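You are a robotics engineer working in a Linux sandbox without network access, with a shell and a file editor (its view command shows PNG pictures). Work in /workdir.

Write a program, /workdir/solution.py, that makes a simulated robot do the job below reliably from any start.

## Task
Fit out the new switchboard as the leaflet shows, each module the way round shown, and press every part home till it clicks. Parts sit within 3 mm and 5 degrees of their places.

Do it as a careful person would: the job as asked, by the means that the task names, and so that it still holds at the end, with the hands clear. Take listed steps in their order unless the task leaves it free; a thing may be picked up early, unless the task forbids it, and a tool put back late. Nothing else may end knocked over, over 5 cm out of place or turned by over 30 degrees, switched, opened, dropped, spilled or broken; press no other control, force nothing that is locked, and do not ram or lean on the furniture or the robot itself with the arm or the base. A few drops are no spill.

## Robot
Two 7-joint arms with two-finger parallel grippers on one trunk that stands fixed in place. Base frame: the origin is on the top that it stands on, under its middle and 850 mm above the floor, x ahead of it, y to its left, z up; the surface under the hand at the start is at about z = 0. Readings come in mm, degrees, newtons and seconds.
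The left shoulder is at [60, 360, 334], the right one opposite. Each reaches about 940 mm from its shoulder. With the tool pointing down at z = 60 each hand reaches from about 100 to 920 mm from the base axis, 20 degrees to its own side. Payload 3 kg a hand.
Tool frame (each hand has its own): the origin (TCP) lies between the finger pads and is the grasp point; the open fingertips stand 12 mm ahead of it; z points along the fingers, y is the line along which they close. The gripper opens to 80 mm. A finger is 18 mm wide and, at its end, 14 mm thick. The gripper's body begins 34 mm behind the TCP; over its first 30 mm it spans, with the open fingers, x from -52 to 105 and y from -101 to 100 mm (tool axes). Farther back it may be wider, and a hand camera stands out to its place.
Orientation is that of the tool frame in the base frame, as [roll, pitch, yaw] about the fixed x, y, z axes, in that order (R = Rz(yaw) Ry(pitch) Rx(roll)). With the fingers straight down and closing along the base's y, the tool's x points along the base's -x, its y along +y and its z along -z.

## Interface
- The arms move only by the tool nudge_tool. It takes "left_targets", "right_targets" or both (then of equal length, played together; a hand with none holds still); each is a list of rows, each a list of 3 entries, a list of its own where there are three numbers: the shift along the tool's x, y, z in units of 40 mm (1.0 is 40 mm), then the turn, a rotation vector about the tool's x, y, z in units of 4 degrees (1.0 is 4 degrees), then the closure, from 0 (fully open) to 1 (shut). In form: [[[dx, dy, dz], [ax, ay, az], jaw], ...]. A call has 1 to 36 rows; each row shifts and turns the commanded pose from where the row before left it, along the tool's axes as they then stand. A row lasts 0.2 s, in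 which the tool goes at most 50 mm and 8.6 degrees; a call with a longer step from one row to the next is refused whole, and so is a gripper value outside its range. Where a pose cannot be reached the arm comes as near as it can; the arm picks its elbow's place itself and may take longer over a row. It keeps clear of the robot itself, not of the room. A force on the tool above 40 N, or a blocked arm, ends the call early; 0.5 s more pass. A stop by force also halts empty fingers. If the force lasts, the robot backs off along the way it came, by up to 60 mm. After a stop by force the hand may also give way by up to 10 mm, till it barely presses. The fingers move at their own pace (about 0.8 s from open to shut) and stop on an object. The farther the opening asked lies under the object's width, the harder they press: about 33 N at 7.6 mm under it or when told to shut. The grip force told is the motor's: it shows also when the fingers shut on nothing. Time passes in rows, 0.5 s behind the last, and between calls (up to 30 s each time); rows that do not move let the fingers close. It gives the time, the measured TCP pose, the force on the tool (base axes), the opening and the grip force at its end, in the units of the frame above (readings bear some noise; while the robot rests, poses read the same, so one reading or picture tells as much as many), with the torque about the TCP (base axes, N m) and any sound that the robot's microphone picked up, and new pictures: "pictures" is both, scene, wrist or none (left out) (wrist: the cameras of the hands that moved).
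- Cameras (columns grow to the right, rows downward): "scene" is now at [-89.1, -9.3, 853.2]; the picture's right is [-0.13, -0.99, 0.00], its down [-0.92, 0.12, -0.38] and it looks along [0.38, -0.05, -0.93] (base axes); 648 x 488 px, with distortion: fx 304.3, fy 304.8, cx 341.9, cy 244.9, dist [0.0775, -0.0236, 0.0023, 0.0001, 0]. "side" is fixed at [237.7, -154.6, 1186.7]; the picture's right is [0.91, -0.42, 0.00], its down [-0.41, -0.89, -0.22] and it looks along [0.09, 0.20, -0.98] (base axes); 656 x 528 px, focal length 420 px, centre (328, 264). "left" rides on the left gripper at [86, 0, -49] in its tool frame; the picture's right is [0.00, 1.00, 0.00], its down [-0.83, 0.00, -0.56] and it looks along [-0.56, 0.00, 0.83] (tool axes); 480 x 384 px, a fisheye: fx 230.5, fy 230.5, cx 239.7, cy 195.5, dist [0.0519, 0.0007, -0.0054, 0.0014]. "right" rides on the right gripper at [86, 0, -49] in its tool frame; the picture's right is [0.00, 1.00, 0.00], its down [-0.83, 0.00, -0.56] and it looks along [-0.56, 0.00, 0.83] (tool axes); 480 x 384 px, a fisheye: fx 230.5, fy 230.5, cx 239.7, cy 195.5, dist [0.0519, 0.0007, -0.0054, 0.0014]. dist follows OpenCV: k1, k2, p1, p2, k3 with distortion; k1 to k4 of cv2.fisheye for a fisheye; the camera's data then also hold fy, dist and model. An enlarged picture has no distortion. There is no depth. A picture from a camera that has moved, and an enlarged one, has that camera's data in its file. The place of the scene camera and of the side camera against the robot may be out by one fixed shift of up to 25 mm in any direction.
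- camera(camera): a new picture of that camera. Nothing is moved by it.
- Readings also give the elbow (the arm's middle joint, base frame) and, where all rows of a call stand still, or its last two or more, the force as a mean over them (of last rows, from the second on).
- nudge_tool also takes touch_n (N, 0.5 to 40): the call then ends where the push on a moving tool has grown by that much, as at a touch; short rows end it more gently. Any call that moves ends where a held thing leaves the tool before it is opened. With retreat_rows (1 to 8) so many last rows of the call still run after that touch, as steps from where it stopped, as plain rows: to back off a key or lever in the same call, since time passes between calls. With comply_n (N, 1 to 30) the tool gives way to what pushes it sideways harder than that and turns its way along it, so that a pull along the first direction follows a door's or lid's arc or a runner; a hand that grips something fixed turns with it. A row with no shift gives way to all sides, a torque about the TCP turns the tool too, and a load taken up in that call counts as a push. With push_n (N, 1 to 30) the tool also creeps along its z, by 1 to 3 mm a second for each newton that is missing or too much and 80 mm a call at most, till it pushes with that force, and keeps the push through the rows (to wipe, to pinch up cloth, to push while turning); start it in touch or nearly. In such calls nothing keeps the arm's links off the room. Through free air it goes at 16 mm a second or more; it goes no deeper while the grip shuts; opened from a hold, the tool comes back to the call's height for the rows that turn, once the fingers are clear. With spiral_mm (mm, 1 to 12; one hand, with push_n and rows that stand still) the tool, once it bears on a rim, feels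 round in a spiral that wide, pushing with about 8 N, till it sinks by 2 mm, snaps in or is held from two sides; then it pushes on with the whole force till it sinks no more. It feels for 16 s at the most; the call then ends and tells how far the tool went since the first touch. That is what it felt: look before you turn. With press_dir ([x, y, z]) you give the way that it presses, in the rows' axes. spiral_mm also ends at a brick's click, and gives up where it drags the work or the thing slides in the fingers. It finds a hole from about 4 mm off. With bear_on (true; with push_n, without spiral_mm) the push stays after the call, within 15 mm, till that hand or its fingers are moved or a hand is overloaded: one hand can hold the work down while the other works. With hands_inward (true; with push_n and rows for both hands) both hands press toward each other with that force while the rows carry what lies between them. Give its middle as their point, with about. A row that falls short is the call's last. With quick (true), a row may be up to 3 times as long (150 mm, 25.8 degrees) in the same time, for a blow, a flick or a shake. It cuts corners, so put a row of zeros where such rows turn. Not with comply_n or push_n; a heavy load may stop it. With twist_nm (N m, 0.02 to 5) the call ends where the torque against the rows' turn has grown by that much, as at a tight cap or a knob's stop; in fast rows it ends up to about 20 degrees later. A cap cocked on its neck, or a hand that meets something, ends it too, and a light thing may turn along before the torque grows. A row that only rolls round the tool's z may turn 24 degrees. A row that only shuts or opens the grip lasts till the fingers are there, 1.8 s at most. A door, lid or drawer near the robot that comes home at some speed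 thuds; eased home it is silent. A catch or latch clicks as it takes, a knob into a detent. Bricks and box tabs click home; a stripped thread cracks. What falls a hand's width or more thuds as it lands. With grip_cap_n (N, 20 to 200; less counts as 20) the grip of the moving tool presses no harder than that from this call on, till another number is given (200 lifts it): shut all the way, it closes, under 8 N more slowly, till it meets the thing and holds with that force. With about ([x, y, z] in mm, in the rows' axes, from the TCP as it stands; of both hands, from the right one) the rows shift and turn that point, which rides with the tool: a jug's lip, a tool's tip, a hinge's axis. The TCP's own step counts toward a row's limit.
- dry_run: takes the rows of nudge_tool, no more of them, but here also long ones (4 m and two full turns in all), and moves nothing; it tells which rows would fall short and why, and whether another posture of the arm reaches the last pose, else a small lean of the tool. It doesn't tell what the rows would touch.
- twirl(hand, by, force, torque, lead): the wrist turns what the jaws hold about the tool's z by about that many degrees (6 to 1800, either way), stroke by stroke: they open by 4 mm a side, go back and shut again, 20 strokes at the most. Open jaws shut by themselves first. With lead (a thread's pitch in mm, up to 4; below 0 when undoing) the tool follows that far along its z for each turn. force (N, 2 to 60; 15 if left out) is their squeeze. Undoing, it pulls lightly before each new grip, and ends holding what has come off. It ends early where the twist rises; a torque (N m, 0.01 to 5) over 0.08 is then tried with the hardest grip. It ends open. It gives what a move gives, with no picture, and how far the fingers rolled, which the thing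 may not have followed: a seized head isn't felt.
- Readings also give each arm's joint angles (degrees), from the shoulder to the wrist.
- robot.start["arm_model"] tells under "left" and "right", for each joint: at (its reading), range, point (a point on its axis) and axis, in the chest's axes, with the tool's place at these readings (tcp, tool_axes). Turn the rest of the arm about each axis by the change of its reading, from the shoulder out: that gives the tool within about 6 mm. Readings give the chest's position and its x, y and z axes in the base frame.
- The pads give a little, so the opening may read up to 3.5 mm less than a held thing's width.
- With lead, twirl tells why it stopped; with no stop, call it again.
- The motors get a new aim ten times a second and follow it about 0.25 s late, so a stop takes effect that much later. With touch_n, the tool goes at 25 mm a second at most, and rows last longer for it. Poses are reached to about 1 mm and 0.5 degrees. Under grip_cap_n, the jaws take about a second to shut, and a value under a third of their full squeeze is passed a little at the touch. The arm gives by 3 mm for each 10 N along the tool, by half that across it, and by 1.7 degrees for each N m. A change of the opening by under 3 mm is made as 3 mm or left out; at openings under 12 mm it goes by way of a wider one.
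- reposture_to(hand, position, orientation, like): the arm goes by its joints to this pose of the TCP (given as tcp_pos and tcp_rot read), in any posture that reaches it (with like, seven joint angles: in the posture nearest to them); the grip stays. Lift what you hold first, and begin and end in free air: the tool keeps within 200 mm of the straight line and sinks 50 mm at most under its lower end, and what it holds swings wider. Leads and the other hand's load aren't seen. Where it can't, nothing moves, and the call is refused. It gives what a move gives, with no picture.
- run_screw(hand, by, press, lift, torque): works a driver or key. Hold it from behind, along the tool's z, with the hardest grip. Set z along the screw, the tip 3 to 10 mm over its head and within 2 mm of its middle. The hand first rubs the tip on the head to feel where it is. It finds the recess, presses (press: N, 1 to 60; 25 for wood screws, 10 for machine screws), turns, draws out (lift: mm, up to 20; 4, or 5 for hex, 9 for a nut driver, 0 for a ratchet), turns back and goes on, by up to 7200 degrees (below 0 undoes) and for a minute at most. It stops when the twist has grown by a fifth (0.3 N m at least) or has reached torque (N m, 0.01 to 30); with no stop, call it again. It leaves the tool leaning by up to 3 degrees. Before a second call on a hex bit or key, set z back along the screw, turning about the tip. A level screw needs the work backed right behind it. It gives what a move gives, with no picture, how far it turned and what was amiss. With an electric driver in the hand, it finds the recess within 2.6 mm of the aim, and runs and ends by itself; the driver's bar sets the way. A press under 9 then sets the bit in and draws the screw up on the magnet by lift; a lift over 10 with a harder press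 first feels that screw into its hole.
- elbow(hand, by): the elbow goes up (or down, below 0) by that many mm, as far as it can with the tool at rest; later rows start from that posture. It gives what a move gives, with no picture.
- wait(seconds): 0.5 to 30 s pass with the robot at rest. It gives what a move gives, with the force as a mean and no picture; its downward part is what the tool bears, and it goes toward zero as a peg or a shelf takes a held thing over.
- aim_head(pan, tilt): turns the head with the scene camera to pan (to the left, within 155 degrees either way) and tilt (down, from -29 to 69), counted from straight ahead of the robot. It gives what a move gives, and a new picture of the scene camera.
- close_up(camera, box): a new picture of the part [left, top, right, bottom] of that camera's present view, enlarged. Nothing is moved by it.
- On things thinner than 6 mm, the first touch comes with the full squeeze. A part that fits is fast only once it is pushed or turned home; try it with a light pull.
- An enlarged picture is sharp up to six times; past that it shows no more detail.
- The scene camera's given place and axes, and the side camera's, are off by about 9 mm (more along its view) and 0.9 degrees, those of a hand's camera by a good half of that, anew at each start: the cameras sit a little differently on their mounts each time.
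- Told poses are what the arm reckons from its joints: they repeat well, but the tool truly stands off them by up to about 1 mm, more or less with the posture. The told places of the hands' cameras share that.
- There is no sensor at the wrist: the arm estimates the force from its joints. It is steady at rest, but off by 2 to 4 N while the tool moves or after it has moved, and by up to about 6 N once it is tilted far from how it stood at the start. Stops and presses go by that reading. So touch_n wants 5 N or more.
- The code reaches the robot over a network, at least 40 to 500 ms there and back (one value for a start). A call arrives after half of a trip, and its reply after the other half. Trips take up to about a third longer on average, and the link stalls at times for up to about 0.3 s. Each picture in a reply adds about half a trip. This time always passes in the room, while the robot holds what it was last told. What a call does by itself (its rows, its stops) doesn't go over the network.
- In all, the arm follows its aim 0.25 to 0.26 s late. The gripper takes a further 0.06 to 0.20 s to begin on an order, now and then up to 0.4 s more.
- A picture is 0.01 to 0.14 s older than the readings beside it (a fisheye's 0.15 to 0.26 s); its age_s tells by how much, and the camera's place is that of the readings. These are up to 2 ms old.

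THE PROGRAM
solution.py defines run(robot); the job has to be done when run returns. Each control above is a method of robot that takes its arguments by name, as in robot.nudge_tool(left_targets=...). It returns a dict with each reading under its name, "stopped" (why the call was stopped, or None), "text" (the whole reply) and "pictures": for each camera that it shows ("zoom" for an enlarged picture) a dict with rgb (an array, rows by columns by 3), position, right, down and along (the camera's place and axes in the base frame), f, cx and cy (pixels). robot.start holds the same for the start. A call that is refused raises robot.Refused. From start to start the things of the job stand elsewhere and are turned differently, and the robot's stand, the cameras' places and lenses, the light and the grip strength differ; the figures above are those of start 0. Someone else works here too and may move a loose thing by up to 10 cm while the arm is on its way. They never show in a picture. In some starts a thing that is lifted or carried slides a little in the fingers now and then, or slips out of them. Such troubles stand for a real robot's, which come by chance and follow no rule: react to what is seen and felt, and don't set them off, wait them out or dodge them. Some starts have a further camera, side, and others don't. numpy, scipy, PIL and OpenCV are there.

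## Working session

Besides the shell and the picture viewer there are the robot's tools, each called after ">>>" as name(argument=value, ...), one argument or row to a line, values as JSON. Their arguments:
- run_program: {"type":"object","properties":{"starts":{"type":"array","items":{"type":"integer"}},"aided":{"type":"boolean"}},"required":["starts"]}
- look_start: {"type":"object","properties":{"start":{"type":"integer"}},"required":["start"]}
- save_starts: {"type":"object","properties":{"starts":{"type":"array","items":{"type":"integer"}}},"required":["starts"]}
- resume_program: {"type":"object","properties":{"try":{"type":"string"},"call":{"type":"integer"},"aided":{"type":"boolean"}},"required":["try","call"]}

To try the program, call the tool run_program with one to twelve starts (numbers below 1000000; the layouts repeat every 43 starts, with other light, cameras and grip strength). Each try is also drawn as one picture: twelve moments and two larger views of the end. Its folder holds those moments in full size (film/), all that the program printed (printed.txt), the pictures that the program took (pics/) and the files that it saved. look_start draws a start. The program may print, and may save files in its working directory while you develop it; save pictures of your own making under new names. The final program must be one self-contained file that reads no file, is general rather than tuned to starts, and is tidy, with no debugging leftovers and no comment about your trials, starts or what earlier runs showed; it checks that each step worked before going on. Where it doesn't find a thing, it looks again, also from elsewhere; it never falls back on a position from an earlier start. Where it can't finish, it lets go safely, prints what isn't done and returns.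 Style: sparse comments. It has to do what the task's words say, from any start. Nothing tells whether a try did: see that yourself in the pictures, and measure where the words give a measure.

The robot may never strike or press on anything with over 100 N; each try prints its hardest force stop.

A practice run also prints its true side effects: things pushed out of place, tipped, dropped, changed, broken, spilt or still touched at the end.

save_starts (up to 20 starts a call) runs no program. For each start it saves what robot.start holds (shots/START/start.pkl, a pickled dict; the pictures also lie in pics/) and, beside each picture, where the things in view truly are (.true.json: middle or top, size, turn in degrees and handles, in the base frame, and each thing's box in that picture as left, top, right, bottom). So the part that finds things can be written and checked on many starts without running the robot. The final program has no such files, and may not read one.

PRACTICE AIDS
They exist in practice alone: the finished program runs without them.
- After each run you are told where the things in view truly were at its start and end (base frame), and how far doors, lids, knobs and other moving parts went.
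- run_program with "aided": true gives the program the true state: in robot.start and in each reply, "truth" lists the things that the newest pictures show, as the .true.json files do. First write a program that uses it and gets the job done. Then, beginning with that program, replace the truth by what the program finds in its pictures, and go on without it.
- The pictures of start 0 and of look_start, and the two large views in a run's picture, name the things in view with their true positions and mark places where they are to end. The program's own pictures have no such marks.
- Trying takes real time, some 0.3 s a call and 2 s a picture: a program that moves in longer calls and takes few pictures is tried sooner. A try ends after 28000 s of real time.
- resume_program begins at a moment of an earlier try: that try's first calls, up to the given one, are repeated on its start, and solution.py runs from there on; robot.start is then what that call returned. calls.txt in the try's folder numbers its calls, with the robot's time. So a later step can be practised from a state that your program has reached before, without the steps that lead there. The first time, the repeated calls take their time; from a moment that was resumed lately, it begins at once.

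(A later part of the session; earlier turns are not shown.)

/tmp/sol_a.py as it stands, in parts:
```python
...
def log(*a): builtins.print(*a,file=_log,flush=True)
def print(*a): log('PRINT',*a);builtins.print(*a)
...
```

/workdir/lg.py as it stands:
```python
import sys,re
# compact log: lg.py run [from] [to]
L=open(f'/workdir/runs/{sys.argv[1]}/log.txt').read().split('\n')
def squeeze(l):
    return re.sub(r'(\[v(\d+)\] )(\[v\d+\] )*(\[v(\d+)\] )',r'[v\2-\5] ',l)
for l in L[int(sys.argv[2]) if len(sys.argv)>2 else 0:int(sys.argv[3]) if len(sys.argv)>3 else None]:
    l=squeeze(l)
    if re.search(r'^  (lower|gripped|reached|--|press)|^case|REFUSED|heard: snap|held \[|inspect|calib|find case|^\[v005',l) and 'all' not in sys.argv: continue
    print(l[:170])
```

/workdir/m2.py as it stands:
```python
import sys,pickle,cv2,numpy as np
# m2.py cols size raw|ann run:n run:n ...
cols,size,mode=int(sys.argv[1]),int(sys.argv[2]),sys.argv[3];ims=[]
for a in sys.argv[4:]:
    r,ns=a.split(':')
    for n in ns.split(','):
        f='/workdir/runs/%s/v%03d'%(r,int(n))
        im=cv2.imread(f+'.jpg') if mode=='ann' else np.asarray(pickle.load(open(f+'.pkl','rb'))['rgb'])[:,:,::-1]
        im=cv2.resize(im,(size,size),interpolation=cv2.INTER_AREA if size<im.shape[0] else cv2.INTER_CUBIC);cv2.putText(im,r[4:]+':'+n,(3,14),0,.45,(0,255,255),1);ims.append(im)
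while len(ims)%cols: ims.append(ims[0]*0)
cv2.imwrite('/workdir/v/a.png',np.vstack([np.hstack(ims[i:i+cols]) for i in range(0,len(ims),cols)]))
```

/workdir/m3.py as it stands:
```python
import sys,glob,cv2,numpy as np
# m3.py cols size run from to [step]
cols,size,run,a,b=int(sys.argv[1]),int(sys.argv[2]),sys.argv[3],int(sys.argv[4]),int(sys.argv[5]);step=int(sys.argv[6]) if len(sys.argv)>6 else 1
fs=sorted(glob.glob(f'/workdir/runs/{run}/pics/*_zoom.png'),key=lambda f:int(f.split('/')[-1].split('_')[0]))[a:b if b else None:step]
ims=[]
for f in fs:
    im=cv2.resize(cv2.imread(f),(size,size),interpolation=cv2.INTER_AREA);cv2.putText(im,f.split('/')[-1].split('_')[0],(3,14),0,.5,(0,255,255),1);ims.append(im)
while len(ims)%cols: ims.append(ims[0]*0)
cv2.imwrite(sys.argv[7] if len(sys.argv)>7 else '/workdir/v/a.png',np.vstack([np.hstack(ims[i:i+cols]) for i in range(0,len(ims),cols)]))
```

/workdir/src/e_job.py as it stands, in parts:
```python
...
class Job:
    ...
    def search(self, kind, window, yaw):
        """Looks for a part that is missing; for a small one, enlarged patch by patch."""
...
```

View /workdir/v/b.png

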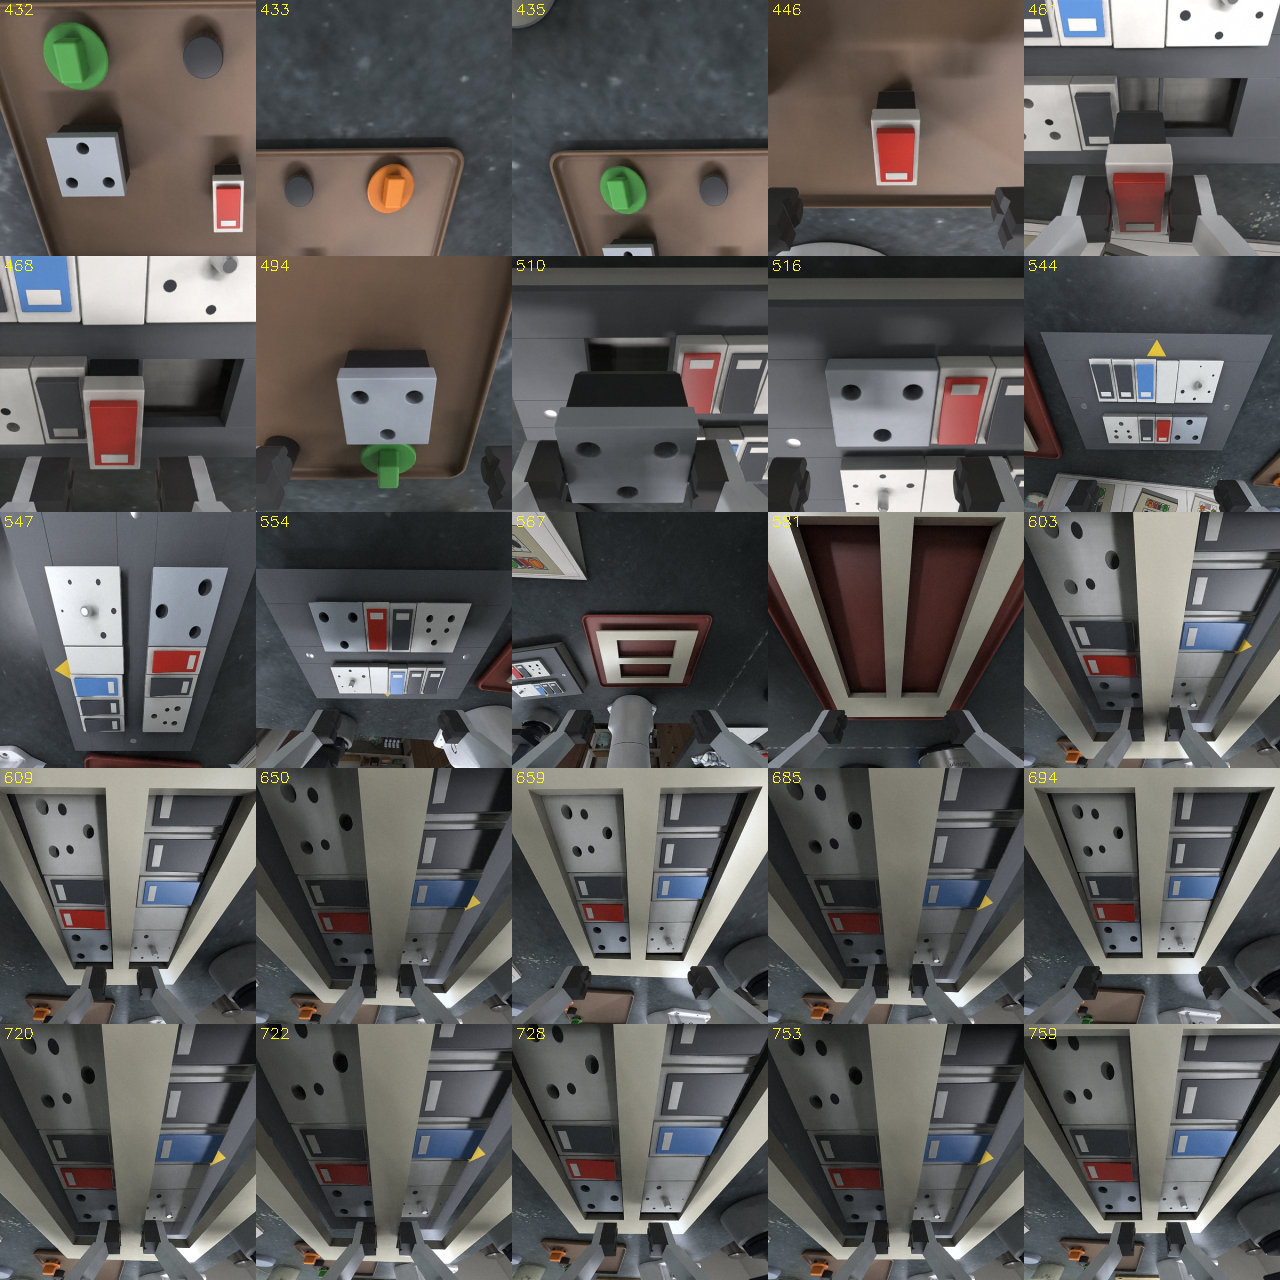

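```bash
cd /workdir && cat build.sh && ./build.sh src/e_job.py dbg.py && python3 m3.py 5 256 045_start30 56 71 1 v/b.png
```

```text
#!/bin/bash
cd /workdir; cat src/a_head.py src/b_shapes.py src/c_vision.py src/d_motion.py "$@" > solution.py; python3 -m py_compile solution.py
```

View /workdir/v/b.png

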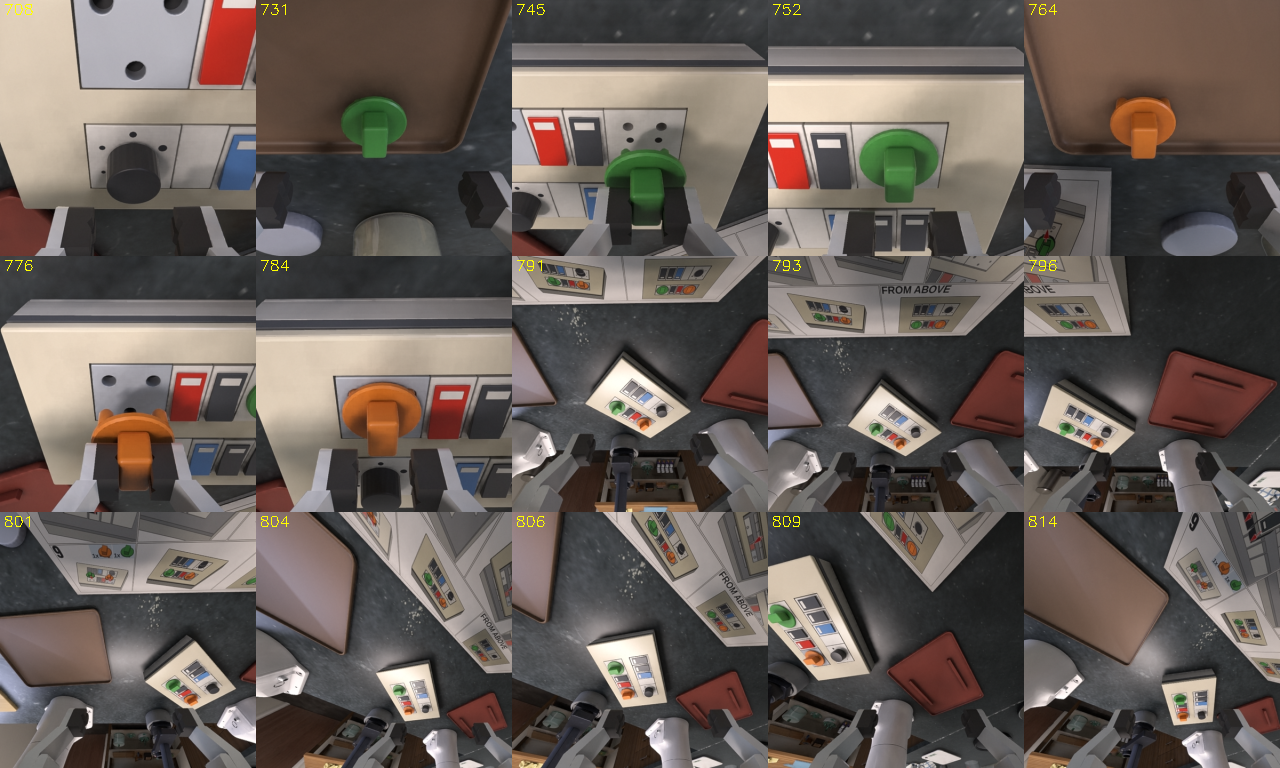

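>>> run_program(
  starts=[30,35,36,33,39],
  aided=false,
)

```text
start 30: the program ran to its end; ended at 1017 s after 691 calls; force stops 1, the hardest at 42 N; side effects: none; picture: runs/046_start30/film.png
truly, at the start (base frame, mm): switchboard case middle [220.0, -47.0, 18.0], turned -131.0 degrees; black rocker middle [229.0, 340.0, 23.0], turned -86.0 degrees; black rocker middle [224.0, 420.0, 23.0], turned -86.0 degrees; blue bell push middle [238.0, 220.0, 23.0], turned -86.0 degrees; blank module middle [232.0, 300.0, 21.0], turned -86.0 degrees; fan regulator middle [305.0, 325.0, 25.0], turned -86.0 degrees; white outlet module middle [310.0, 245.0, 21.0], turned -86.0 degrees; black rocker middle [235.0, 260.0, 23.0], turned -86.0 degrees; red lamp rocker middle [227.0, 380.0, 23.0], turned -86.0 degrees; grey outlet module middle [299.0, 405.0, 21.0], turned -86.0 degrees; black fan knob middle [371.0, 329.0, 12.0], turned -86.0 degrees; green safety cap middle [365.0, 409.0, 17.0], turned -86.0 degrees; cover plate middle [279.0, -381.0, 20.0], turned -105.0 degrees; orange safety cap middle [376.0, 250.0, 17.0], turned -86.0 degrees; ceiling light switch middle [638.0, 374.0, 265.0], turned to 7.0 degrees (shut -7.0, open 7.0); sink light switch middle [638.0, 350.0, 268.0], turned to -7.0 degrees (shut -7.0, open 7.0)
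truly, at the end (base frame, mm): switchboard case middle [221.0, -51.0, 18.0], turned -131.0 degrees; black rocker middle [205.0, -22.0, 31.0], turned -131.0 degrees; black rocker middle [283.0, -30.0, 31.0], turned -131.0 degrees; blue bell push middle [253.0, -64.0, 31.0], turned -131.0 degrees; blank module middle [238.0, -81.0, 29.0], turned -131.0 degrees; fan regulator middle [216.0, -106.0, 33.0], turned -132.0 degrees; white outlet module middle [227.0, 4.0, 29.0], turned -131.0 degrees; black rocker middle [268.0, -47.0, 31.0], turned -131.0 degrees; red lamp rocker middle [190.0, -39.0, 31.0], turned -132.0 degrees; grey outlet module middle [168.0, -64.0, 29.0], turned -132.0 degrees; black fan knob middle [216.0, -106.0, 53.0], turned -132.0 degrees; green safety cap middle [227.0, 4.0, 50.0], turned -131.0 degrees; cover plate middle [221.0, -51.0, 40.0], turned -131.0 degrees; orange safety cap middle [168.0, -64.0, 50.0], turned -132.0 degrees; ceiling light switch middle [638.0, 374.0, 265.0], turned to 7.0 degrees (shut -7.0, open 7.0); kettle lid middle [458.0, -771.0, 185.0], turned to -0.0 degrees (shut 0.0, open 80.0)
truly, parts that move: ceiling light switch turns from -7 (shut) to 7 (open) degrees: 7 at the start, 7 to 7 on the way, 7 at the end; sink light switch turns from -7 (shut) to 7 (open) degrees: -7 at the start, -7 to -7 on the way, -7 at the end; right socket switch turns from -7 (shut) to 7 (open) degrees: -7 at the start, -7 to -7 on the way, -7 at the end; left socket switch turns from -7 (shut) to 7 (open) degrees: -7 at the start, -7 to -7 on the way, -7 at the end; kettle lid turns from 0 (shut) to 80 (open) degrees: -0 at the start, -0 to -0 on the way, -0 at the end
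Every part has clicked home.

start 35: the program ran to its end; ended at 1419 s after 760 calls; force stops 0; side effects: none; picture: runs/046_start35/film.png
truly, at the start (base frame, mm): switchboard case middle [232.0, -94.0, 18.0], turned 98.0 degrees; black rocker middle [239.0, 327.0, 23.0], turned -90.0 degrees; black rocker middle [238.0, 407.0, 23.0], turned -90.0 degrees; blue bell push middle [239.0, 207.0, 23.0], turned -90.0 degrees; blank module middle [239.0, 287.0, 21.0], turned -90.0 degrees; fan regulator middle [320.0, 320.0, 25.0], turned 163.0 degrees; white outlet module middle [313.0, 227.0, 21.0], turned -90.0 degrees; black rocker middle [239.0, 247.0, 23.0], turned -90.0 degrees; red lamp rocker middle [238.0, 367.0, 23.0], turned -90.0 degrees; grey outlet module middle [312.0, 387.0, 21.0], turned -90.0 degrees; black fan knob middle [379.0, 308.0, 12.0], turned -90.0 degrees; green safety cap middle [378.0, 388.0, 17.0], turned -90.0 degrees; cover plate middle [283.0, -402.0, 20.0], turned -90.0 degrees; orange safety cap middle [379.0, 228.0, 17.0], turned -90.0 degrees; sink light switch middle [638.0, 350.0, 268.0], turned to -7.0 degrees (shut -7.0, open 7.0); right socket switch middle [638.0, 294.0, 211.0], turned to -7.0 degrees (shut -7.0, open 7.0)
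truly, at the end (base frame, mm): switchboard case middle [232.0, -91.0, 18.0], turned 98.0 degrees; black rocker middle [265.0, -97.0, 31.0], turned 98.0 degrees; black rocker middle [205.0, -129.0, 31.0], turned 98.0 degrees; blue bell push middle [201.0, -107.0, 31.0], turned 98.0 degrees; blank module middle [199.0, -84.0, 29.0], turned 98.0 degrees; fan regulator middle [193.0, -51.0, 33.0], turned 98.0 degrees; white outlet module middle [270.0, -131.0, 29.0], turned 99.0 degrees; black rocker middle [208.0, -151.0, 31.0], turned 97.0 degrees; red lamp rocker middle [262.0, -75.0, 31.0], turned 99.0 degrees; grey outlet module middle [257.0, -42.0, 29.0], turned 99.0 degrees; black fan knob middle [379.0, 308.0, 12.0], turned -90.0 degrees; green safety cap middle [378.0, 388.0, 17.0], turned -90.0 degrees; cover plate middle [229.0, -71.0, 48.0], turned 98.0 degrees; orange safety cap middle [379.0, 228.0, 17.0], turned -90.0 degrees; kettle lid middle [440.0, -734.0, 185.0], turned to -0.0 degrees (shut 0.0, open 80.0); ceiling light switch middle [638.0, 374.0, 265.0], turned to 7.0 degrees (shut -7.0, open 7.0)
truly, parts that move: sink light switch turns from -7 (shut) to 7 (open) degrees: -7 at the start, -7 to -7 on the way, -7 at the end; right socket switch turns from -7 (shut) to 7 (open) degrees: -7 at the start, -7 to -7 on the way, -7 at the end; left socket switch turns from -7 (shut) to 7 (open) degrees: -7 at the start, -7 to -7 on the way, -7 at the end; ceiling light switch turns from -7 (shut) to 7 (open) degrees: 7 at the start, 7 to 7 on the way, 7 at the end; kettle lid turns from 0 (shut) to 80 (open) degrees: -0 at the start, -0 to -0 on the way, -0 at the end
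install: the cover plate has not clicked home
install: the cover plate has not clicked home
install: the cover plate has not clicked home
install: the cover plate has not clicked home
install: the case is not where it was
install: the cover plate has not clicked home
install: the cover plate has not clicked home
Not fitted: cover plate, knob, green cap, orange cap

start 36: the program ran to its end; ended at 1347 s after 754 calls; force stops 0; side effects: none; picture: runs/046_start36/film.png
truly, at the start (base frame, mm): switchboard case middle [248.0, -120.0, 18.0], turned -172.0 degrees; black rocker middle [239.0, 235.0, 23.0], turned -90.0 degrees; black rocker middle [239.0, 315.0, 23.0], turned -90.0 degrees; blue bell push middle [239.0, 115.0, 23.0], turned -90.0 degrees; blank module middle [239.0, 195.0, 21.0], turned -90.0 degrees; fan regulator middle [313.0, 215.0, 25.0], turned -90.0 degrees; white outlet module middle [313.0, 135.0, 21.0], turned -90.0 degrees; black rocker middle [239.0, 155.0, 23.0], turned -90.0 degrees; red lamp rocker middle [239.0, 275.0, 23.0], turned -90.0 degrees; grey outlet module middle [313.0, 295.0, 21.0], turned -90.0 degrees; black fan knob middle [379.0, 215.0, 12.0], turned -90.0 degrees; green safety cap middle [379.0, 295.0, 17.0], turned -90.0 degrees; cover plate middle [300.0, -435.0, 20.0], turned -99.0 degrees; orange safety cap middle [379.0, 135.0, 17.0], turned -90.0 degrees; sink light switch middle [638.0, 250.0, 268.0], turned to -7.0 degrees (shut -7.0, open 7.0); right socket switch middle [638.0, 194.0, 211.0], turned to -7.0 degrees (shut -7.0, open 7.0)
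truly, at the end (base frame, mm): switchboard case middle [248.0, -129.0, 18.0], turned -172.0 degrees; black rocker middle [286.0, -157.0, 31.0], turned -172.0 degrees; black rocker middle [255.0, -96.0, 31.0], turned -172.0 degrees; blue bell push middle [264.0, -160.0, 31.0], turned -172.0 degrees; blank module middle [241.0, -163.0, 29.0], turned -173.0 degrees; fan regulator middle [208.0, -167.0, 33.0], turned -173.0 degrees; white outlet module middle [288.0, -91.0, 29.0], turned -172.0 degrees; black rocker middle [308.0, -153.0, 31.0], turned -172.0 degrees; red lamp rocker middle [233.0, -99.0, 31.0], turned -172.0 degrees; grey outlet module middle [199.0, -103.0, 29.0], turned -172.0 degrees; black fan knob middle [208.0, -167.0, 53.0], turned -173.0 degrees; green safety cap middle [288.0, -91.0, 50.0], turned -172.0 degrees; cover plate middle [248.0, -129.0, 40.0], turned -172.0 degrees; orange safety cap middle [199.0, -103.0, 50.0], turned -172.0 degrees; ceiling light switch middle [638.0, 274.0, 265.0], turned to 7.0 degrees (shut -7.0, open 7.0); sink light switch middle [638.0, 250.0, 268.0], turned to -7.0 degrees (shut -7.0, open 7.0)
truly, parts that move: sink light switch turns from -7 (shut) to 7 (open) degrees: -7 at the start, -7 to -7 on the way, -7 at the end; right socket switch turns from -7 (shut) to 7 (open) degrees: -7 at the start, -7 to -7 on the way, -7 at the end; left socket switch turns from -7 (shut) to 7 (open) degrees: -7 at the start, -7 to -7 on the way, -7 at the end; ceiling light switch turns from -7 (shut) to 7 (open) degrees: 7 at the start, 7 to 7 on the way, 7 at the end
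install: the case is not where it was
Every part has clicked home.

start 33: the program ran to its end; ended at 1365 s after 804 calls; force stops 0; side effects: none; picture: runs/046_start33/film.png
truly, at the start (base frame, mm): switchboard case middle [240.0, -50.0, 18.0], turned 85.0 degrees; black rocker middle [241.0, 337.0, 23.0], turned -93.0 degrees; black rocker middle [245.0, 417.0, 23.0], turned -93.0 degrees; blue bell push middle [235.0, 217.0, 23.0], turned -93.0 degrees; blank module middle [239.0, 297.0, 21.0], turned -93.0 degrees; fan regulator middle [314.0, 313.0, 25.0], turned -93.0 degrees; white outlet module middle [316.0, 220.0, 21.0], turned 73.0 degrees; black rocker middle [237.0, 257.0, 23.0], turned -93.0 degrees; red lamp rocker middle [243.0, 377.0, 23.0], turned -93.0 degrees; grey outlet module middle [318.0, 393.0, 21.0], turned -93.0 degrees; black fan knob middle [380.0, 310.0, 12.0], turned -93.0 degrees; green safety cap middle [383.0, 390.0, 17.0], turned -93.0 degrees; cover plate middle [315.0, -380.0, 20.0], turned -92.0 degrees; orange safety cap middle [376.0, 230.0, 17.0], turned -93.0 degrees; sink light switch middle [638.0, 350.0, 268.0], turned to -7.0 degrees (shut -7.0, open 7.0); ceiling light switch middle [638.0, 374.0, 265.0], turned to 7.0 degrees (shut -7.0, open 7.0)
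truly, at the end (base frame, mm): switchboard case middle [240.0, -52.0, 18.0], turned 85.0 degrees; black rocker middle [271.0, -66.0, 31.0], turned 85.0 degrees; black rocker middle [205.0, -82.0, 31.0], turned 85.0 degrees; blue bell push middle [207.0, -60.0, 31.0], turned 85.0 degrees; blank module middle [210.0, -38.0, 29.0], turned 85.0 degrees; fan regulator middle [212.0, -4.0, 33.0], turned 85.0 degrees; white outlet module middle [268.0, -99.0, 29.0], turned 85.0 degrees; black rocker middle [203.0, -105.0, 31.0], turned 85.0 degrees; red lamp rocker middle [273.0, -43.0, 31.0], turned 85.0 degrees; grey outlet module middle [276.0, -10.0, 29.0], turned 85.0 degrees; black fan knob middle [212.0, -4.0, 53.0], turned 86.0 degrees; green safety cap middle [268.0, -99.0, 50.0], turned 84.0 degrees; cover plate middle [240.0, -52.0, 40.0], turned 85.0 degrees; orange safety cap middle [276.0, -10.0, 50.0], turned 85.0 degrees; ceiling light switch middle [638.0, 374.0, 265.0], turned to 7.0 degrees (shut -7.0, open 7.0); sink light switch middle [638.0, 350.0, 268.0], turned to -7.0 degrees (shut -7.0, open 7.0)
truly, parts that move: sink light switch turns from -7 (shut) to 7 (open) degrees: -7 at the start, -7 to -7 on the way, -7 at the end; ceiling light switch turns from -7 (shut) to 7 (open) degrees: 7 at the start, 7 to 7 on the way, 7 at the end; right socket switch turns from -7 (shut) to 7 (open) degrees: -7 at the start, -7 to -7 on the way, -7 at the end; left socket switch turns from -7 (shut) to 7 (open) degrees: -7 at the start, -7 to -7 on the way, -7 at the end; kettle lid turns from 0 (shut) to 80 (open) degrees: -0 at the start, -0 to -0 on the way, -0 at the end
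Every part has clicked home.

start 39: the program ran to its end; ended at 1100 s after 717 calls; force stops 0; side effects: none; picture: runs/046_start39/film.png
truly, at the start (base frame, mm): switchboard case middle [239.0, -73.0, 18.0], turned -148.0 degrees; black rocker middle [239.0, 335.0, 23.0], turned -90.0 degrees; black rocker middle [239.0, 415.0, 23.0], turned -90.0 degrees; blue bell push middle [239.0, 215.0, 23.0], turned -90.0 degrees; blank module middle [239.0, 295.0, 21.0], turned -90.0 degrees; fan regulator middle [313.0, 315.0, 25.0], turned -90.0 degrees; white outlet module middle [313.0, 235.0, 21.0], turned -90.0 degrees; black rocker middle [239.0, 255.0, 23.0], turned -90.0 degrees; red lamp rocker middle [239.0, 375.0, 23.0], turned -90.0 degrees; grey outlet module middle [313.0, 395.0, 21.0], turned -90.0 degrees; black fan knob middle [379.0, 315.0, 12.0], turned -90.0 degrees; green safety cap middle [379.0, 395.0, 17.0], turned -90.0 degrees; cover plate middle [350.0, -383.0, 20.0], turned -92.0 degrees; orange safety cap middle [379.0, 235.0, 17.0], turned -90.0 degrees; sink light switch middle [638.0, 350.0, 268.0], turned to -7.0 degrees (shut -7.0, open 7.0); right socket switch middle [638.0, 294.0, 211.0], turned to -7.0 degrees (shut -7.0, open 7.0)
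truly, at the end (base frame, mm): switchboard case middle [239.0, -81.0, 18.0], turned -148.0 degrees; black rocker middle [232.0, -48.0, 31.0], turned -148.0 degrees; black rocker middle [285.0, -91.0, 31.0], turned -148.0 degrees; blue bell push middle [266.0, -103.0, 31.0], turned -148.0 degrees; blank module middle [247.0, -114.0, 29.0], turned -148.0 degrees; fan regulator middle [218.0, -132.0, 33.0], turned -148.0 degrees; white outlet module middle [260.0, -30.0, 29.0], turned -148.0 degrees; black rocker middle [304.0, -79.0, 31.0], turned -148.0 degrees; red lamp rocker middle [213.0, -60.0, 31.0], turned -148.0 degrees; grey outlet module middle [184.0, -78.0, 29.0], turned -148.0 degrees; black fan knob middle [218.0, -132.0, 53.0], turned -170.0 degrees; green safety cap middle [260.0, -30.0, 50.0], turned -148.0 degrees; cover plate middle [239.0, -81.0, 40.0], turned -148.0 degrees; orange safety cap middle [184.0, -78.0, 50.0], turned -147.0 degrees; kettle lid middle [421.0, -779.0, 185.0], turned to -0.0 degrees (shut 0.0, open 80.0); ceiling light switch middle [638.0, 374.0, 265.0], turned to 7.0 degrees (shut -7.0, open 7.0)
truly, parts that move: sink light switch turns from -7 (shut) to 7 (open) degrees: -7 at the start, -7 to -7 on the way, -7 at the end; right socket switch turns from -7 (shut) to 7 (open) degrees: -7 at the start, -7 to -7 on the way, -7 at the end; ceiling light switch turns from -7 (shut) to 7 (open) degrees: 7 at the start, 7 to 7 on the way, 7 at the end; kettle lid turns from 0 (shut) to 80 (open) degrees: -0 at the start, -0 to -0 on the way, -0 at the end
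install: the case is not where it was
Every part has clicked home.
```

```bash
cd /workdir && python3 lg.py 046_start35 0 999 all | sed -n '/===== cover/,$p' | cut -c1-200 | head -70; echo; for s in 36 39; do python3 lg.py 046_start$s 0 999 all | grep -E "=====|^case|PRINT|find case|RUB" | cut -c1-150 | tr '\n' ';' | sed 's/=====/\n/g'; echo; done
```

```text
===== cover plate t 774.6 call 447
[v035-037] calib [ -3.55   0.27  10.95  -0.19  -0.06  -0.05 232.3  -96.59  97.93] [0.7, 0.7, 0.65] 0.37424471611507215
[v038-039] close cover plate [ 281.97 -401.82   16.98] -90.1 sup 0.94 ev 105 cost 108 hold 180
  lower end [0.06 0.57 0.1 ] [ 0.3 -1.7 -0.2]
  gripped 16.9 40.4
REFUSED [-13.  -8.   1. 166. 161.  -7. -84.] [ 282. -447.  116.]
REFUSED [ -8.  -9.   2. 168. 147.  -7. -64.] [ 282. -447.  116.]
REFUSED [-30. -18.  25. 168. 158.   2. -92.] [ 337. -444.  151.]
REFUSED [-41. -17.  33. 167. 154.   3. -70.] [ 339. -469.  150.]
REFUSED [ 15.  -6. -30. 154. 163. -16. -90.] [ 339. -469.  150.]
  -- over t 924.5 call 517
[v040] held [ 1.63 -0.15  1.68  0.14 -1.45  0.61] 0.84 0.89
case [ 0.3  -0.03  0.14] 0.65
[v041] held [ 2.69 -0.13  1.66  0.16 -1.69  0.58] 0.89 0.89
case [0.04 0.02 0.05] 0.67
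  lower end [-0.17  0.01  1.14] [ 1.8 -1.8  2.9]
  reached 9.3 of 8.2
  -- placed t 935.6 call 525
[v042] inspect [ 0.36 -0.3   6.43  0.19  0.92  0.78] 0.36
case [-0.33  0.08 -0.03] 0.71
   ! 527 [224. -86.  82.] w 0.0 [] out of reach
  lower end [ 0.   -0.63 10.69] [ 2. -3.  2.]
  press 8.7/3 8.7/7 RUB 8.7/5 8.6/8 RUB 8.5/9 RUB 8.5/9 8.4/13 8.3/19 8.3/22 8.1/28 8.0/31 NO CLICK
   ! 542 [223. -98.  72.] w 0.0 [] out of reach
  lower end [0.1  0.03 0.81] [ 1.8 -2.   2.2]
  gripped 16.6 40.0
PRINT install: the cover plate has not clicked home
  -- over t 1006.0 call 557
[v043] held [-0.36 -0.19  3.09  0.03  4.71  0.15] 0.79 0.79
case [ 0.18  0.04 -0.14] 0.71
  lower end [-0.04 -0.32  0.3 ] [1.3 0.1 2. ]
  reached 7.4 of 7.1
  -- placed t 1015.0 call 563
[v044] inspect [ 0.05 -0.27 -0.44 -0.12 -0.36  0.52] 0.41
case [0.15 0.14 0.04] 0.64
  lower end [ 0.32  0.56 10.69] [ 1.  -1.1  1.4]
  press 8.7/1 8.6/6 8.6/11 RUB 8.7/8 RUB 8.6/9 RUB 8.6/9 8.5/13 8.3/20 8.2/24 8.2/27 8.1/35 NO CLICK
  lower end [-0.15 -0.37  0.91] [ 1.9 -0.8  1.1]
  gripped 16.6 40.0
PRINT install: the cover plate has not clicked home
  -- over t 1070.0 call 588
[v045] held [ 3.15 -0.2   3.    0.32  4.92 -0.04] 0.78 0.78
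case [ 0.15  0.25 -0.  ] 0.7
[v046] held [ 4.33 -0.14  2.87  0.35  4.87 -0.05] 0.8 0.8
case [ 0.12 -0.04  0.05] 0.7
  lower end [ 0.11 -1.03 -0.32] [ 2.3 -1.1  2.4]
  reached 6.7 of 7.0
  -- placed t 1081.3 call 596
[v047] inspect [ 0.93 -0.34 -0.35  0.09 -0.07  0.4 ] 0.48
  lower end [ 0.47 -0.18 10.99] [ 0.  -2.1  2.5]
  press 9.0/3 8.9/8 RUB 9.0/1 8.9/5 8.7/12 RUB 8.9/14 RUB 8.9/14 8.8/17 8.6/24 8.5/28 8.4/32 NO CLICK
  lower end [ 0.03 -0.11  0.61] [ 1.1 -0.8 -0.6]
  gripped 16.6 40.0
PRINT install: the cover plate has not clicked home
  -- over t 1135.5 call 621
[v048] held [ 1.48 -0.12  2.93  0.38  4.73 -0.12] 0.81 0.81
case [ 2.05 -0.02 -0.01] 0.7
[v049] held [ 1.77 -0.13  2.87  0.38  4.71 -0.07] 0.81 0.82
case [-0.12 -0.07 -0.05] 0.65
  lower end [-0.02 -0.35  0.8 ] [ 2.2 -0.7  3.1]
  reached 8.0 of 7.2
  -- placed t 1146.7 call 629
[v050] inspect [ 0.68 -0.38 -0.02 -0.06 -0.21  0.28] 0.47
  lower end [ 0.25 -0.02 10.99] [ 0.1 -1.9  2.6]
  press 9.0/3 8.9/9 RUB 9.1/3 9.0/6 8.9/14 RUB 8.8/13 RUB 8.8/13 8.7/16 8.6/23 8.4/26 8.3/30 NO CLICK
  lower end [-0.14 -0.25  0.71] [ 0.9 -2.9  2.5]
  gripped 16.6 39.7
PRINT install: the cover plate has not clicked home
  -- over t 1200.0 call 653
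[v051] held [ 0.53 -0.2   2.81  0.17  4.61  0.06] 0.82 0.82


 black rocker t 0.0 call 0;[v001] find case [(array([ 253.5 , -118.17,   -6.95]), -172, 0.64), (array([ 253.51, -118.12,   -6.9 ]), 8, 0.36), (array([ 282.05, -114.58,   -7.28]);case [-0.06 -0.49 -0.1 ] 0.84;case [-0.22  0.15  0.11] 0.76;
 black rocker t 139.5 call 87;case [-0.58  1.98 -0.54] 0.74;case [0.23 0.08 0.16] 0.76;case [-0.05 -0.32 -0.1 ] 0.75;
 blue bell push t 209.7 call 140;case [-0.44  1.5  -0.07] 0.74;case [ 0.18 -0.3   0.04] 0.69;case [ 0.08  0.71 -0.1 ] 0.74;
 blank module t 288.1 call 196;case [-0.25  2.84 -0.63] 0.64;PRINT install: the case is not where it was;[v041] find case [(array([ 249.48, -123.83,   -0.87]), -173, 0.34), (array([ 262.31, -124.26,   -3.86]), 8, 0.02), (array([ 272.54, -121.01,   -0.95]);case [ 0.55  2.32 -0.65] 0.61;case [-0.46 -0.27  0.7 ] 0.62;
 fan regulator t 573.1 call 289;case [ 0.2   0.99 -0.46] 0.68;case [ 0.33 -0.86  0.53] 0.62;
 white outlet t 741.2 call 352;case [-0.09  0.12  0.27] 0.73;case [ 0.06 -0.05 -0.23] 0.79;
 black rocker t 791.4 call 389;case [ 0.21  0.68 -0.16] 0.75;case [0.31 0.53 0.  ] 0.78;
 red lamp rocker t 863.2 call 440;case [-0.09 -0.22 -0.04] 0.69;case [-0.21  0.37  0.11] 0.69;
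 grey outlet t 943.6 call 494;case [-1.05  0.2  -0.13] 0.72;case [-0.16  0.65 -0.46] 0.65;
 cover plate t 1004.2 call 537;case [0.33 0.07 0.11] 0.57;case [-0.11 -0.14 -0.09] 0.6;case [0.16 0.4  0.06] 0.56;  press 6.1/0 6.3/10 RUB 4.3/0 3.2/1 1.8/1 1.6/4 1.5/10 1.4/12 1.3/15 0.2/19 CLICK;
 knob t 1161.1 call 626;case [-0.22 -0.1  -0.37] 0.76;case [-0.45  0.   -0.05] 0.78;
 green cap t 1232.7 call 677;case [ 0.72  0.26 -0.06] 0.72;case [2.47 0.29 0.62] 0.74;
 orange cap t 1296.4 call 715;case [ 0.64  0.86 -0.14] 0.7;case [-0.21 -0.15  0.14] 0.68;PRINT Every part has clicked home.;

 black rocker t 0.0 call 0;[v001] find case [(array([232.15, -73.6 ,  -4.42]), -148, 0.69), (array([234.98, -73.05,  -2.43]), 32, 0.37), (array([197.51, -96.74,  -1.97]), -148, ;case [ 0.9  -0.06 -0.2 ] 0.83;case [0.19 0.12 0.04] 0.88;
 black rocker t 135.6 call 83;case [ 0.11  0.13 -0.26] 0.74;case [ 1.   -0.67  0.11] 0.71;
 blue bell push t 213.8 call 137;case [-0.85  1.37 -0.49] 0.73;case [-0.13  0.85 -0.  ] 0.68;
 blank module t 294.0 call 192;case [ 0.28  1.51 -0.16] 0.65;case [-0.28 -0.31  0.01] 0.71;
 fan regulator t 367.5 call 242;case [ 0.47 -1.06  0.33] 0.69;case [0.02 0.02 0.04] 0.74;
 white outlet t 451.5 call 293;case [-0.65  0.51 -0.12] 0.72;case [ 1.1   0.21 -0.13] 0.74;
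 black rocker t 515.1 call 341;case [-0.41 -0.2   0.23] 0.77;case [-0.48  0.02  0.02] 0.77;
 red lamp rocker t 583.3 call 391;case [ 0.16  0.73 -0.1 ] 0.76;case [ 0.44 -0.1   0.08] 0.78;
 grey outlet t 662.0 call 444;case [-0.2   0.81  0.  ] 0.72;case [-0.31 -0.05 -0.08] 0.78;
 cover plate t 746.0 call 494;case [0.29 0.39 0.2 ] 0.62;
 knob t 864.8 call 567;case [-0.  -0.4 -0.6] 0.81;case [3.28 2.16 0.37] 0.82;PRINT install: the case is not where it was;[v045] find case [(array([244.96, -81.6 ,   5.69]), -148, 0.37), (array([233.16, -79.42,  -5.39]), 32, -0.11), (array([280.84, -60.1 ,   7.18]), 32, 0;case [ 1.45 -2.02  0.44] 0.84;
 green cap t 992.9 call 636;case [-0.12  0.48  0.22] 0.7;case [-0.03 -0.06 -0.31] 0.77;
 orange cap t 1046.0 call 677;case [0.4  0.07 0.03] 0.73;case [-0.38  0.71  0.07] 0.75;PRINT Every part has clicked home.;
```

```bash
cd /workdir && python3 lg.py 046_start39 0 999 all | sed -n '/===== knob/,/===== green/p' | cut -c1-200; for s in 30 33 36; do python3 lg.py 046_start$s 0 999 all | sed -n '/===== knob/,/===== green/p' | cut -c1-160; done; python3 m2.py 3 420 ann 046_start35:39,40,41,42,43,44
```

```text
===== knob t 864.8 call 567
[v042] close knob [379.15 315.98   4.  ] 60.0 sup 0.67 ev 8 cost 102 hold -90
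  lower end [-0.15 -0.38 -0.2 ] [ 0.  -1.7  2.4]
  gripped 25.0 35.3
  -- over t 927.0 call 603
[v043] held [ 1.13  0.27 -0.71  0.1   0.02  0.  ] 0.79 0.81
case [-0.  -0.4 -0.6] 0.81
  lower end [-0.21 -0.21 10.41] [-0.6 -1.3  2.4]
  reached 9.4 of -1
  spiral 1.4 [-1.91 -2.51  1.41]
  -- placed t 951.0 call 610
[v044] inspect [ 3.22  1.29  1.83  0.21 -0.15 -0.  ] 0.82
case [3.28 2.16 0.37] 0.82
PRINT install: the case is not where it was
[v045] find case [(array([244.96, -81.6 ,   5.69]), -148, 0.37), (array([233.16, -79.42,  -5.39]), 32, -0.11), (array([280.84, -60.1 ,   7.18]), 32, 0.02), (array([283.12
  -- placed t 960.0 call 618
[v046] inspect [ 1.32 -2.21  1.3   0.36 -0.11 -0.  ] 0.77
case [ 1.45 -2.02  0.44] 0.84
  lower end [-0.09 -0.02  3.1 ] [-1.1 -1.1  2.8]
   ! 633 [ 218. -132.   73.] w 0.0 ['heard: snap'] None
  press 1.1/1 1.0/4 0.9/7 0.9/10 0.8/15 0.7/17 -0.1/20 CLICK
===== green cap t 992.9 call 636
===== knob t 819.3 call 548
[v042-043] close knob [371.62 329.72   4.  ] 120.0 sup 0.63 ev 7 cost 100 hold -90
  lower end [-0.72 -0.32  0.2 ] [-0.3 -0.5  2.2]
  gripped 25.0 36.1
  -- over t 893.5 call 593
[v044] held [ 0.02  0.12  0.2  -0.18  0.02 -0.1 ] 0.8 0.77
case [-0.72 -0.26  0.34] 0.75
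  lower end [ 0.15 -0.39  1.8 ] [-2.7  0.5  7.2]
  reached 0.8 of -1
  -- placed t 900.4 call 599
[v045] inspect [ 0.22 -1.16  2.73 -0.1  -0.04 -0.  ] 0.74
case [0.26 0.56 0.08] 0.75
  lower end [-0.15 -0.22  3.5 ] [-0.7 -1.3  2.7]
   ! 610 [ 216. -106.   74.] w 0.0 ['heard: snap'] None
  press 1.5/3 1.5/5 1.3/10 1.3/13 1.2/18 1.2/21 -0.0/22 CLICK
===== green cap t 913.2 call 612
===== knob t 875.9 call 536
[v051-151] close knob [379.77 310.05   4.  ] 97.5 sup 0.62 ev 6 cost 114 hold -90
  lower end [ 0.43  0.25 -0.3 ] [ 1.2 -0.8 -1. ]
  gripped 24.9 41.5
  -- over t 1236.3 call 708
[v152] held [ 0.65  0.19 -0.29  0.09 -0.17 -0.1 ] 0.79 0.8
case [-0.79 -0.01  0.13] 0.71
  lower end [ 0.06 -0.36  2.19] [ 0.  -0.7  7. ]
  reached 1.2 of -1
  -- placed t 1243.9 call 714
[v153] inspect [-0.09 -0.34  1.34 -0.01  0.08 -0.  ] 0.82
case [ 0.3  -0.29  0.04] 0.7
  lower end [0.44 0.03 3.7 ] [ 1.2 -0.4 -1.5]
   ! 724 [213.  -3.  74.] w 0.0 ['heard: snap'] None
  press 1.7/-1 1.6/3 1.5/10 1.4/13 1.2/20 0.2/22 CLICK
===== green cap t 1257.1 call 726
===== knob t 1161.1 call 626
[v076] close knob [379.63 214.51   4.  ] 97.5 sup 0.61 ev 6 cost 61 hold -90
  lower end [ 0.47 -0.81 -0.3 ] [1.3 0.7 0.2]
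  gripped 24.9 30.6
  -- over t 1211.3 call 657
[v077] held [ 1.38  0.09 -0.59  0.   -0.15  0.1 ] 0.76 0.75
case [-0.22 -0.1  -0.37] 0.76
  lower end [0.49 0.29 2.29] [2.  0.5 7.4]
  reached 1.3 of -1
  -- placed t 1219.0 call 663
[v078] inspect [-0.49 -0.07  1.23  0.11 -0.   -0.  ] 0.71
case [-0.45  0.   -0.05] 0.78
  lower end [-0.35 -0.27  3.4 ] [0.2 0.1 2.7]
   ! 674 [ 210. -165.   74.] w 0.0 ['heard: snap'] None
  press 1.4/1 1.3/6 1.3/8 1.2/11 1.1/15 1.1/18 -0.0/20 CLICK
===== green cap t 1232.7 call 677
```

View /workdir/v/a.png

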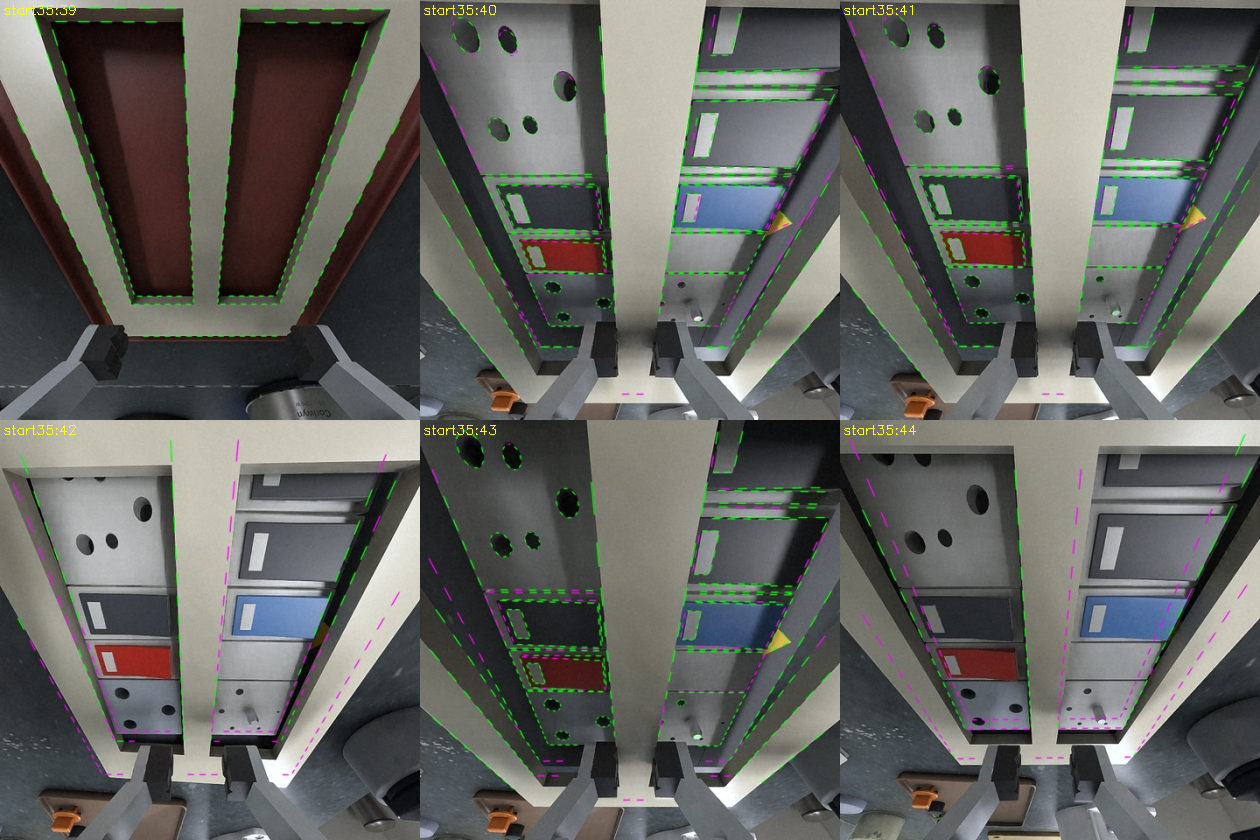

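```bash
cd /workdir && cat > st1.py <<'EOF'
import glob,re,numpy as np,collections
held=collections.defaultdict(list);sp=collections.defaultdict(list);n=collections.Counter()
for f in sorted(glob.glob('runs/0[34]*/log.txt')):
    kind=None;last=None
    for l in open(f):
        m=re.match(r'===== (.*) t ',l)
        if m: kind=m.group(1);n[kind]+=1
        m=re.search(r'held \[(.*?)\] (\S+)',l)
        if m: last=np.array(m.group(1).split(),float);held[kind].append((f[5:-8],last,float(m.group(2))))
        m=re.search(r'spiral (\S+) \[(.*?)\]',l)
        if m: sp[kind].append((f[5:-8],m.group(1),m.group(2),last[:3]))
for k,v in held.items():
    a=np.array([x[1] for x in v]);print(k,len(v),'x',np.percentile(a[:,0],[0,50,100]),'z',np.percentile(a[:,2],[0,50,100]))
print([(r,t.tolist(),s) for r,t,s in held['cover plate'] if (abs(t[0])>2 or abs(t[2])>2.5) and '046' not in r])
for k,v in sp.items():
    print(k,len(v),'of',n[k])
    for x in v: print('  ',*x)
EOF
python3 st1.py
```

```text
cover plate 46 x [-0.82   0.245  4.33 ] z [-0.92   0.005  3.93 ]
black rocker 126 x [-1.25  0.05  1.75] z [-1.19   0.115  5.07 ]
blue bell push 45 x [-1.33 -0.09  1.62] z [-0.46  0.3   5.3 ]
blank module 43 x [-1.2   0.23  2.19] z [-0.72  0.07  6.09]
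fan regulator 41 x [-1.43  0.21  1.49] z [-0.76  0.25  5.36]
white outlet 40 x [-0.11   0.945  2.6  ] z [-1.91  -0.455  4.27 ]
red lamp rocker 39 x [-1.12 -0.14  1.64] z [-1.05 -0.02  4.88]
grey outlet 38 x [-1.32   0.145  0.9  ] z [-0.71  -0.055  6.88 ]
knob 29 x [-0.76  0.45  1.38] z [-1.33 -0.35  0.5 ]
green cap 32 x [-2.57   0.085  2.26 ] z [-2.52   0.025  3.85 ]
orange cap 37 x [-1.01  0.01  1.17] z [-1.18 -0.42  2.15]
[('043_start96', [2.99, 0.17, 0.4, 0.03, -1.69, 0.04], 0.82)]
orange cap 10 of 29
   033_start10 1.7 -2.02 -1.56  1.72 [ 0.59  0.04 -0.42]
   033_start18 0.6 0.51 0.19 0.59 [ 0.67  0.06 -0.79]
   033_start20 2.3  0.49 -0.85  2.29 [ 1.17  0.5  -0.59]
   040_start62 8.9 -2.88 -0.14  8.87 [ 0.26  0.   -0.77]
   040_start62 8.6 -1.36  3.71  8.6  [-0.01 -0.04 -0.5 ]
   040_start62 8.7 -2.9  -0.08  8.71 [-0.03 -0.05 -0.51]
   040_start62 8.6 0.79 4.88 8.57 [-0.08 -0.07 -0.47]
   040_start62 8.6 -3.07 -1.14  8.62 [-0.03 -0.06 -0.52]
   040_start62 8.5 -2.57  2.38  8.46 [-0.09 -0.08 -0.46]
   043_start86 2.0 -0.25  0.78  1.98 [-0.05  0.19 -1.18]
green cap 2 of 29
   033_start17 3.6 1.17 1.94 3.63 [ 2.14  0.03 -2.32]
   046_start36 1.1 -3.01  0.26  1.05 [-0.98  0.09 -0.25]
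knob 1 of 30
   046_start39 1.4 -1.91 -2.51  1.41 [ 1.13  0.27 -0.71]
```

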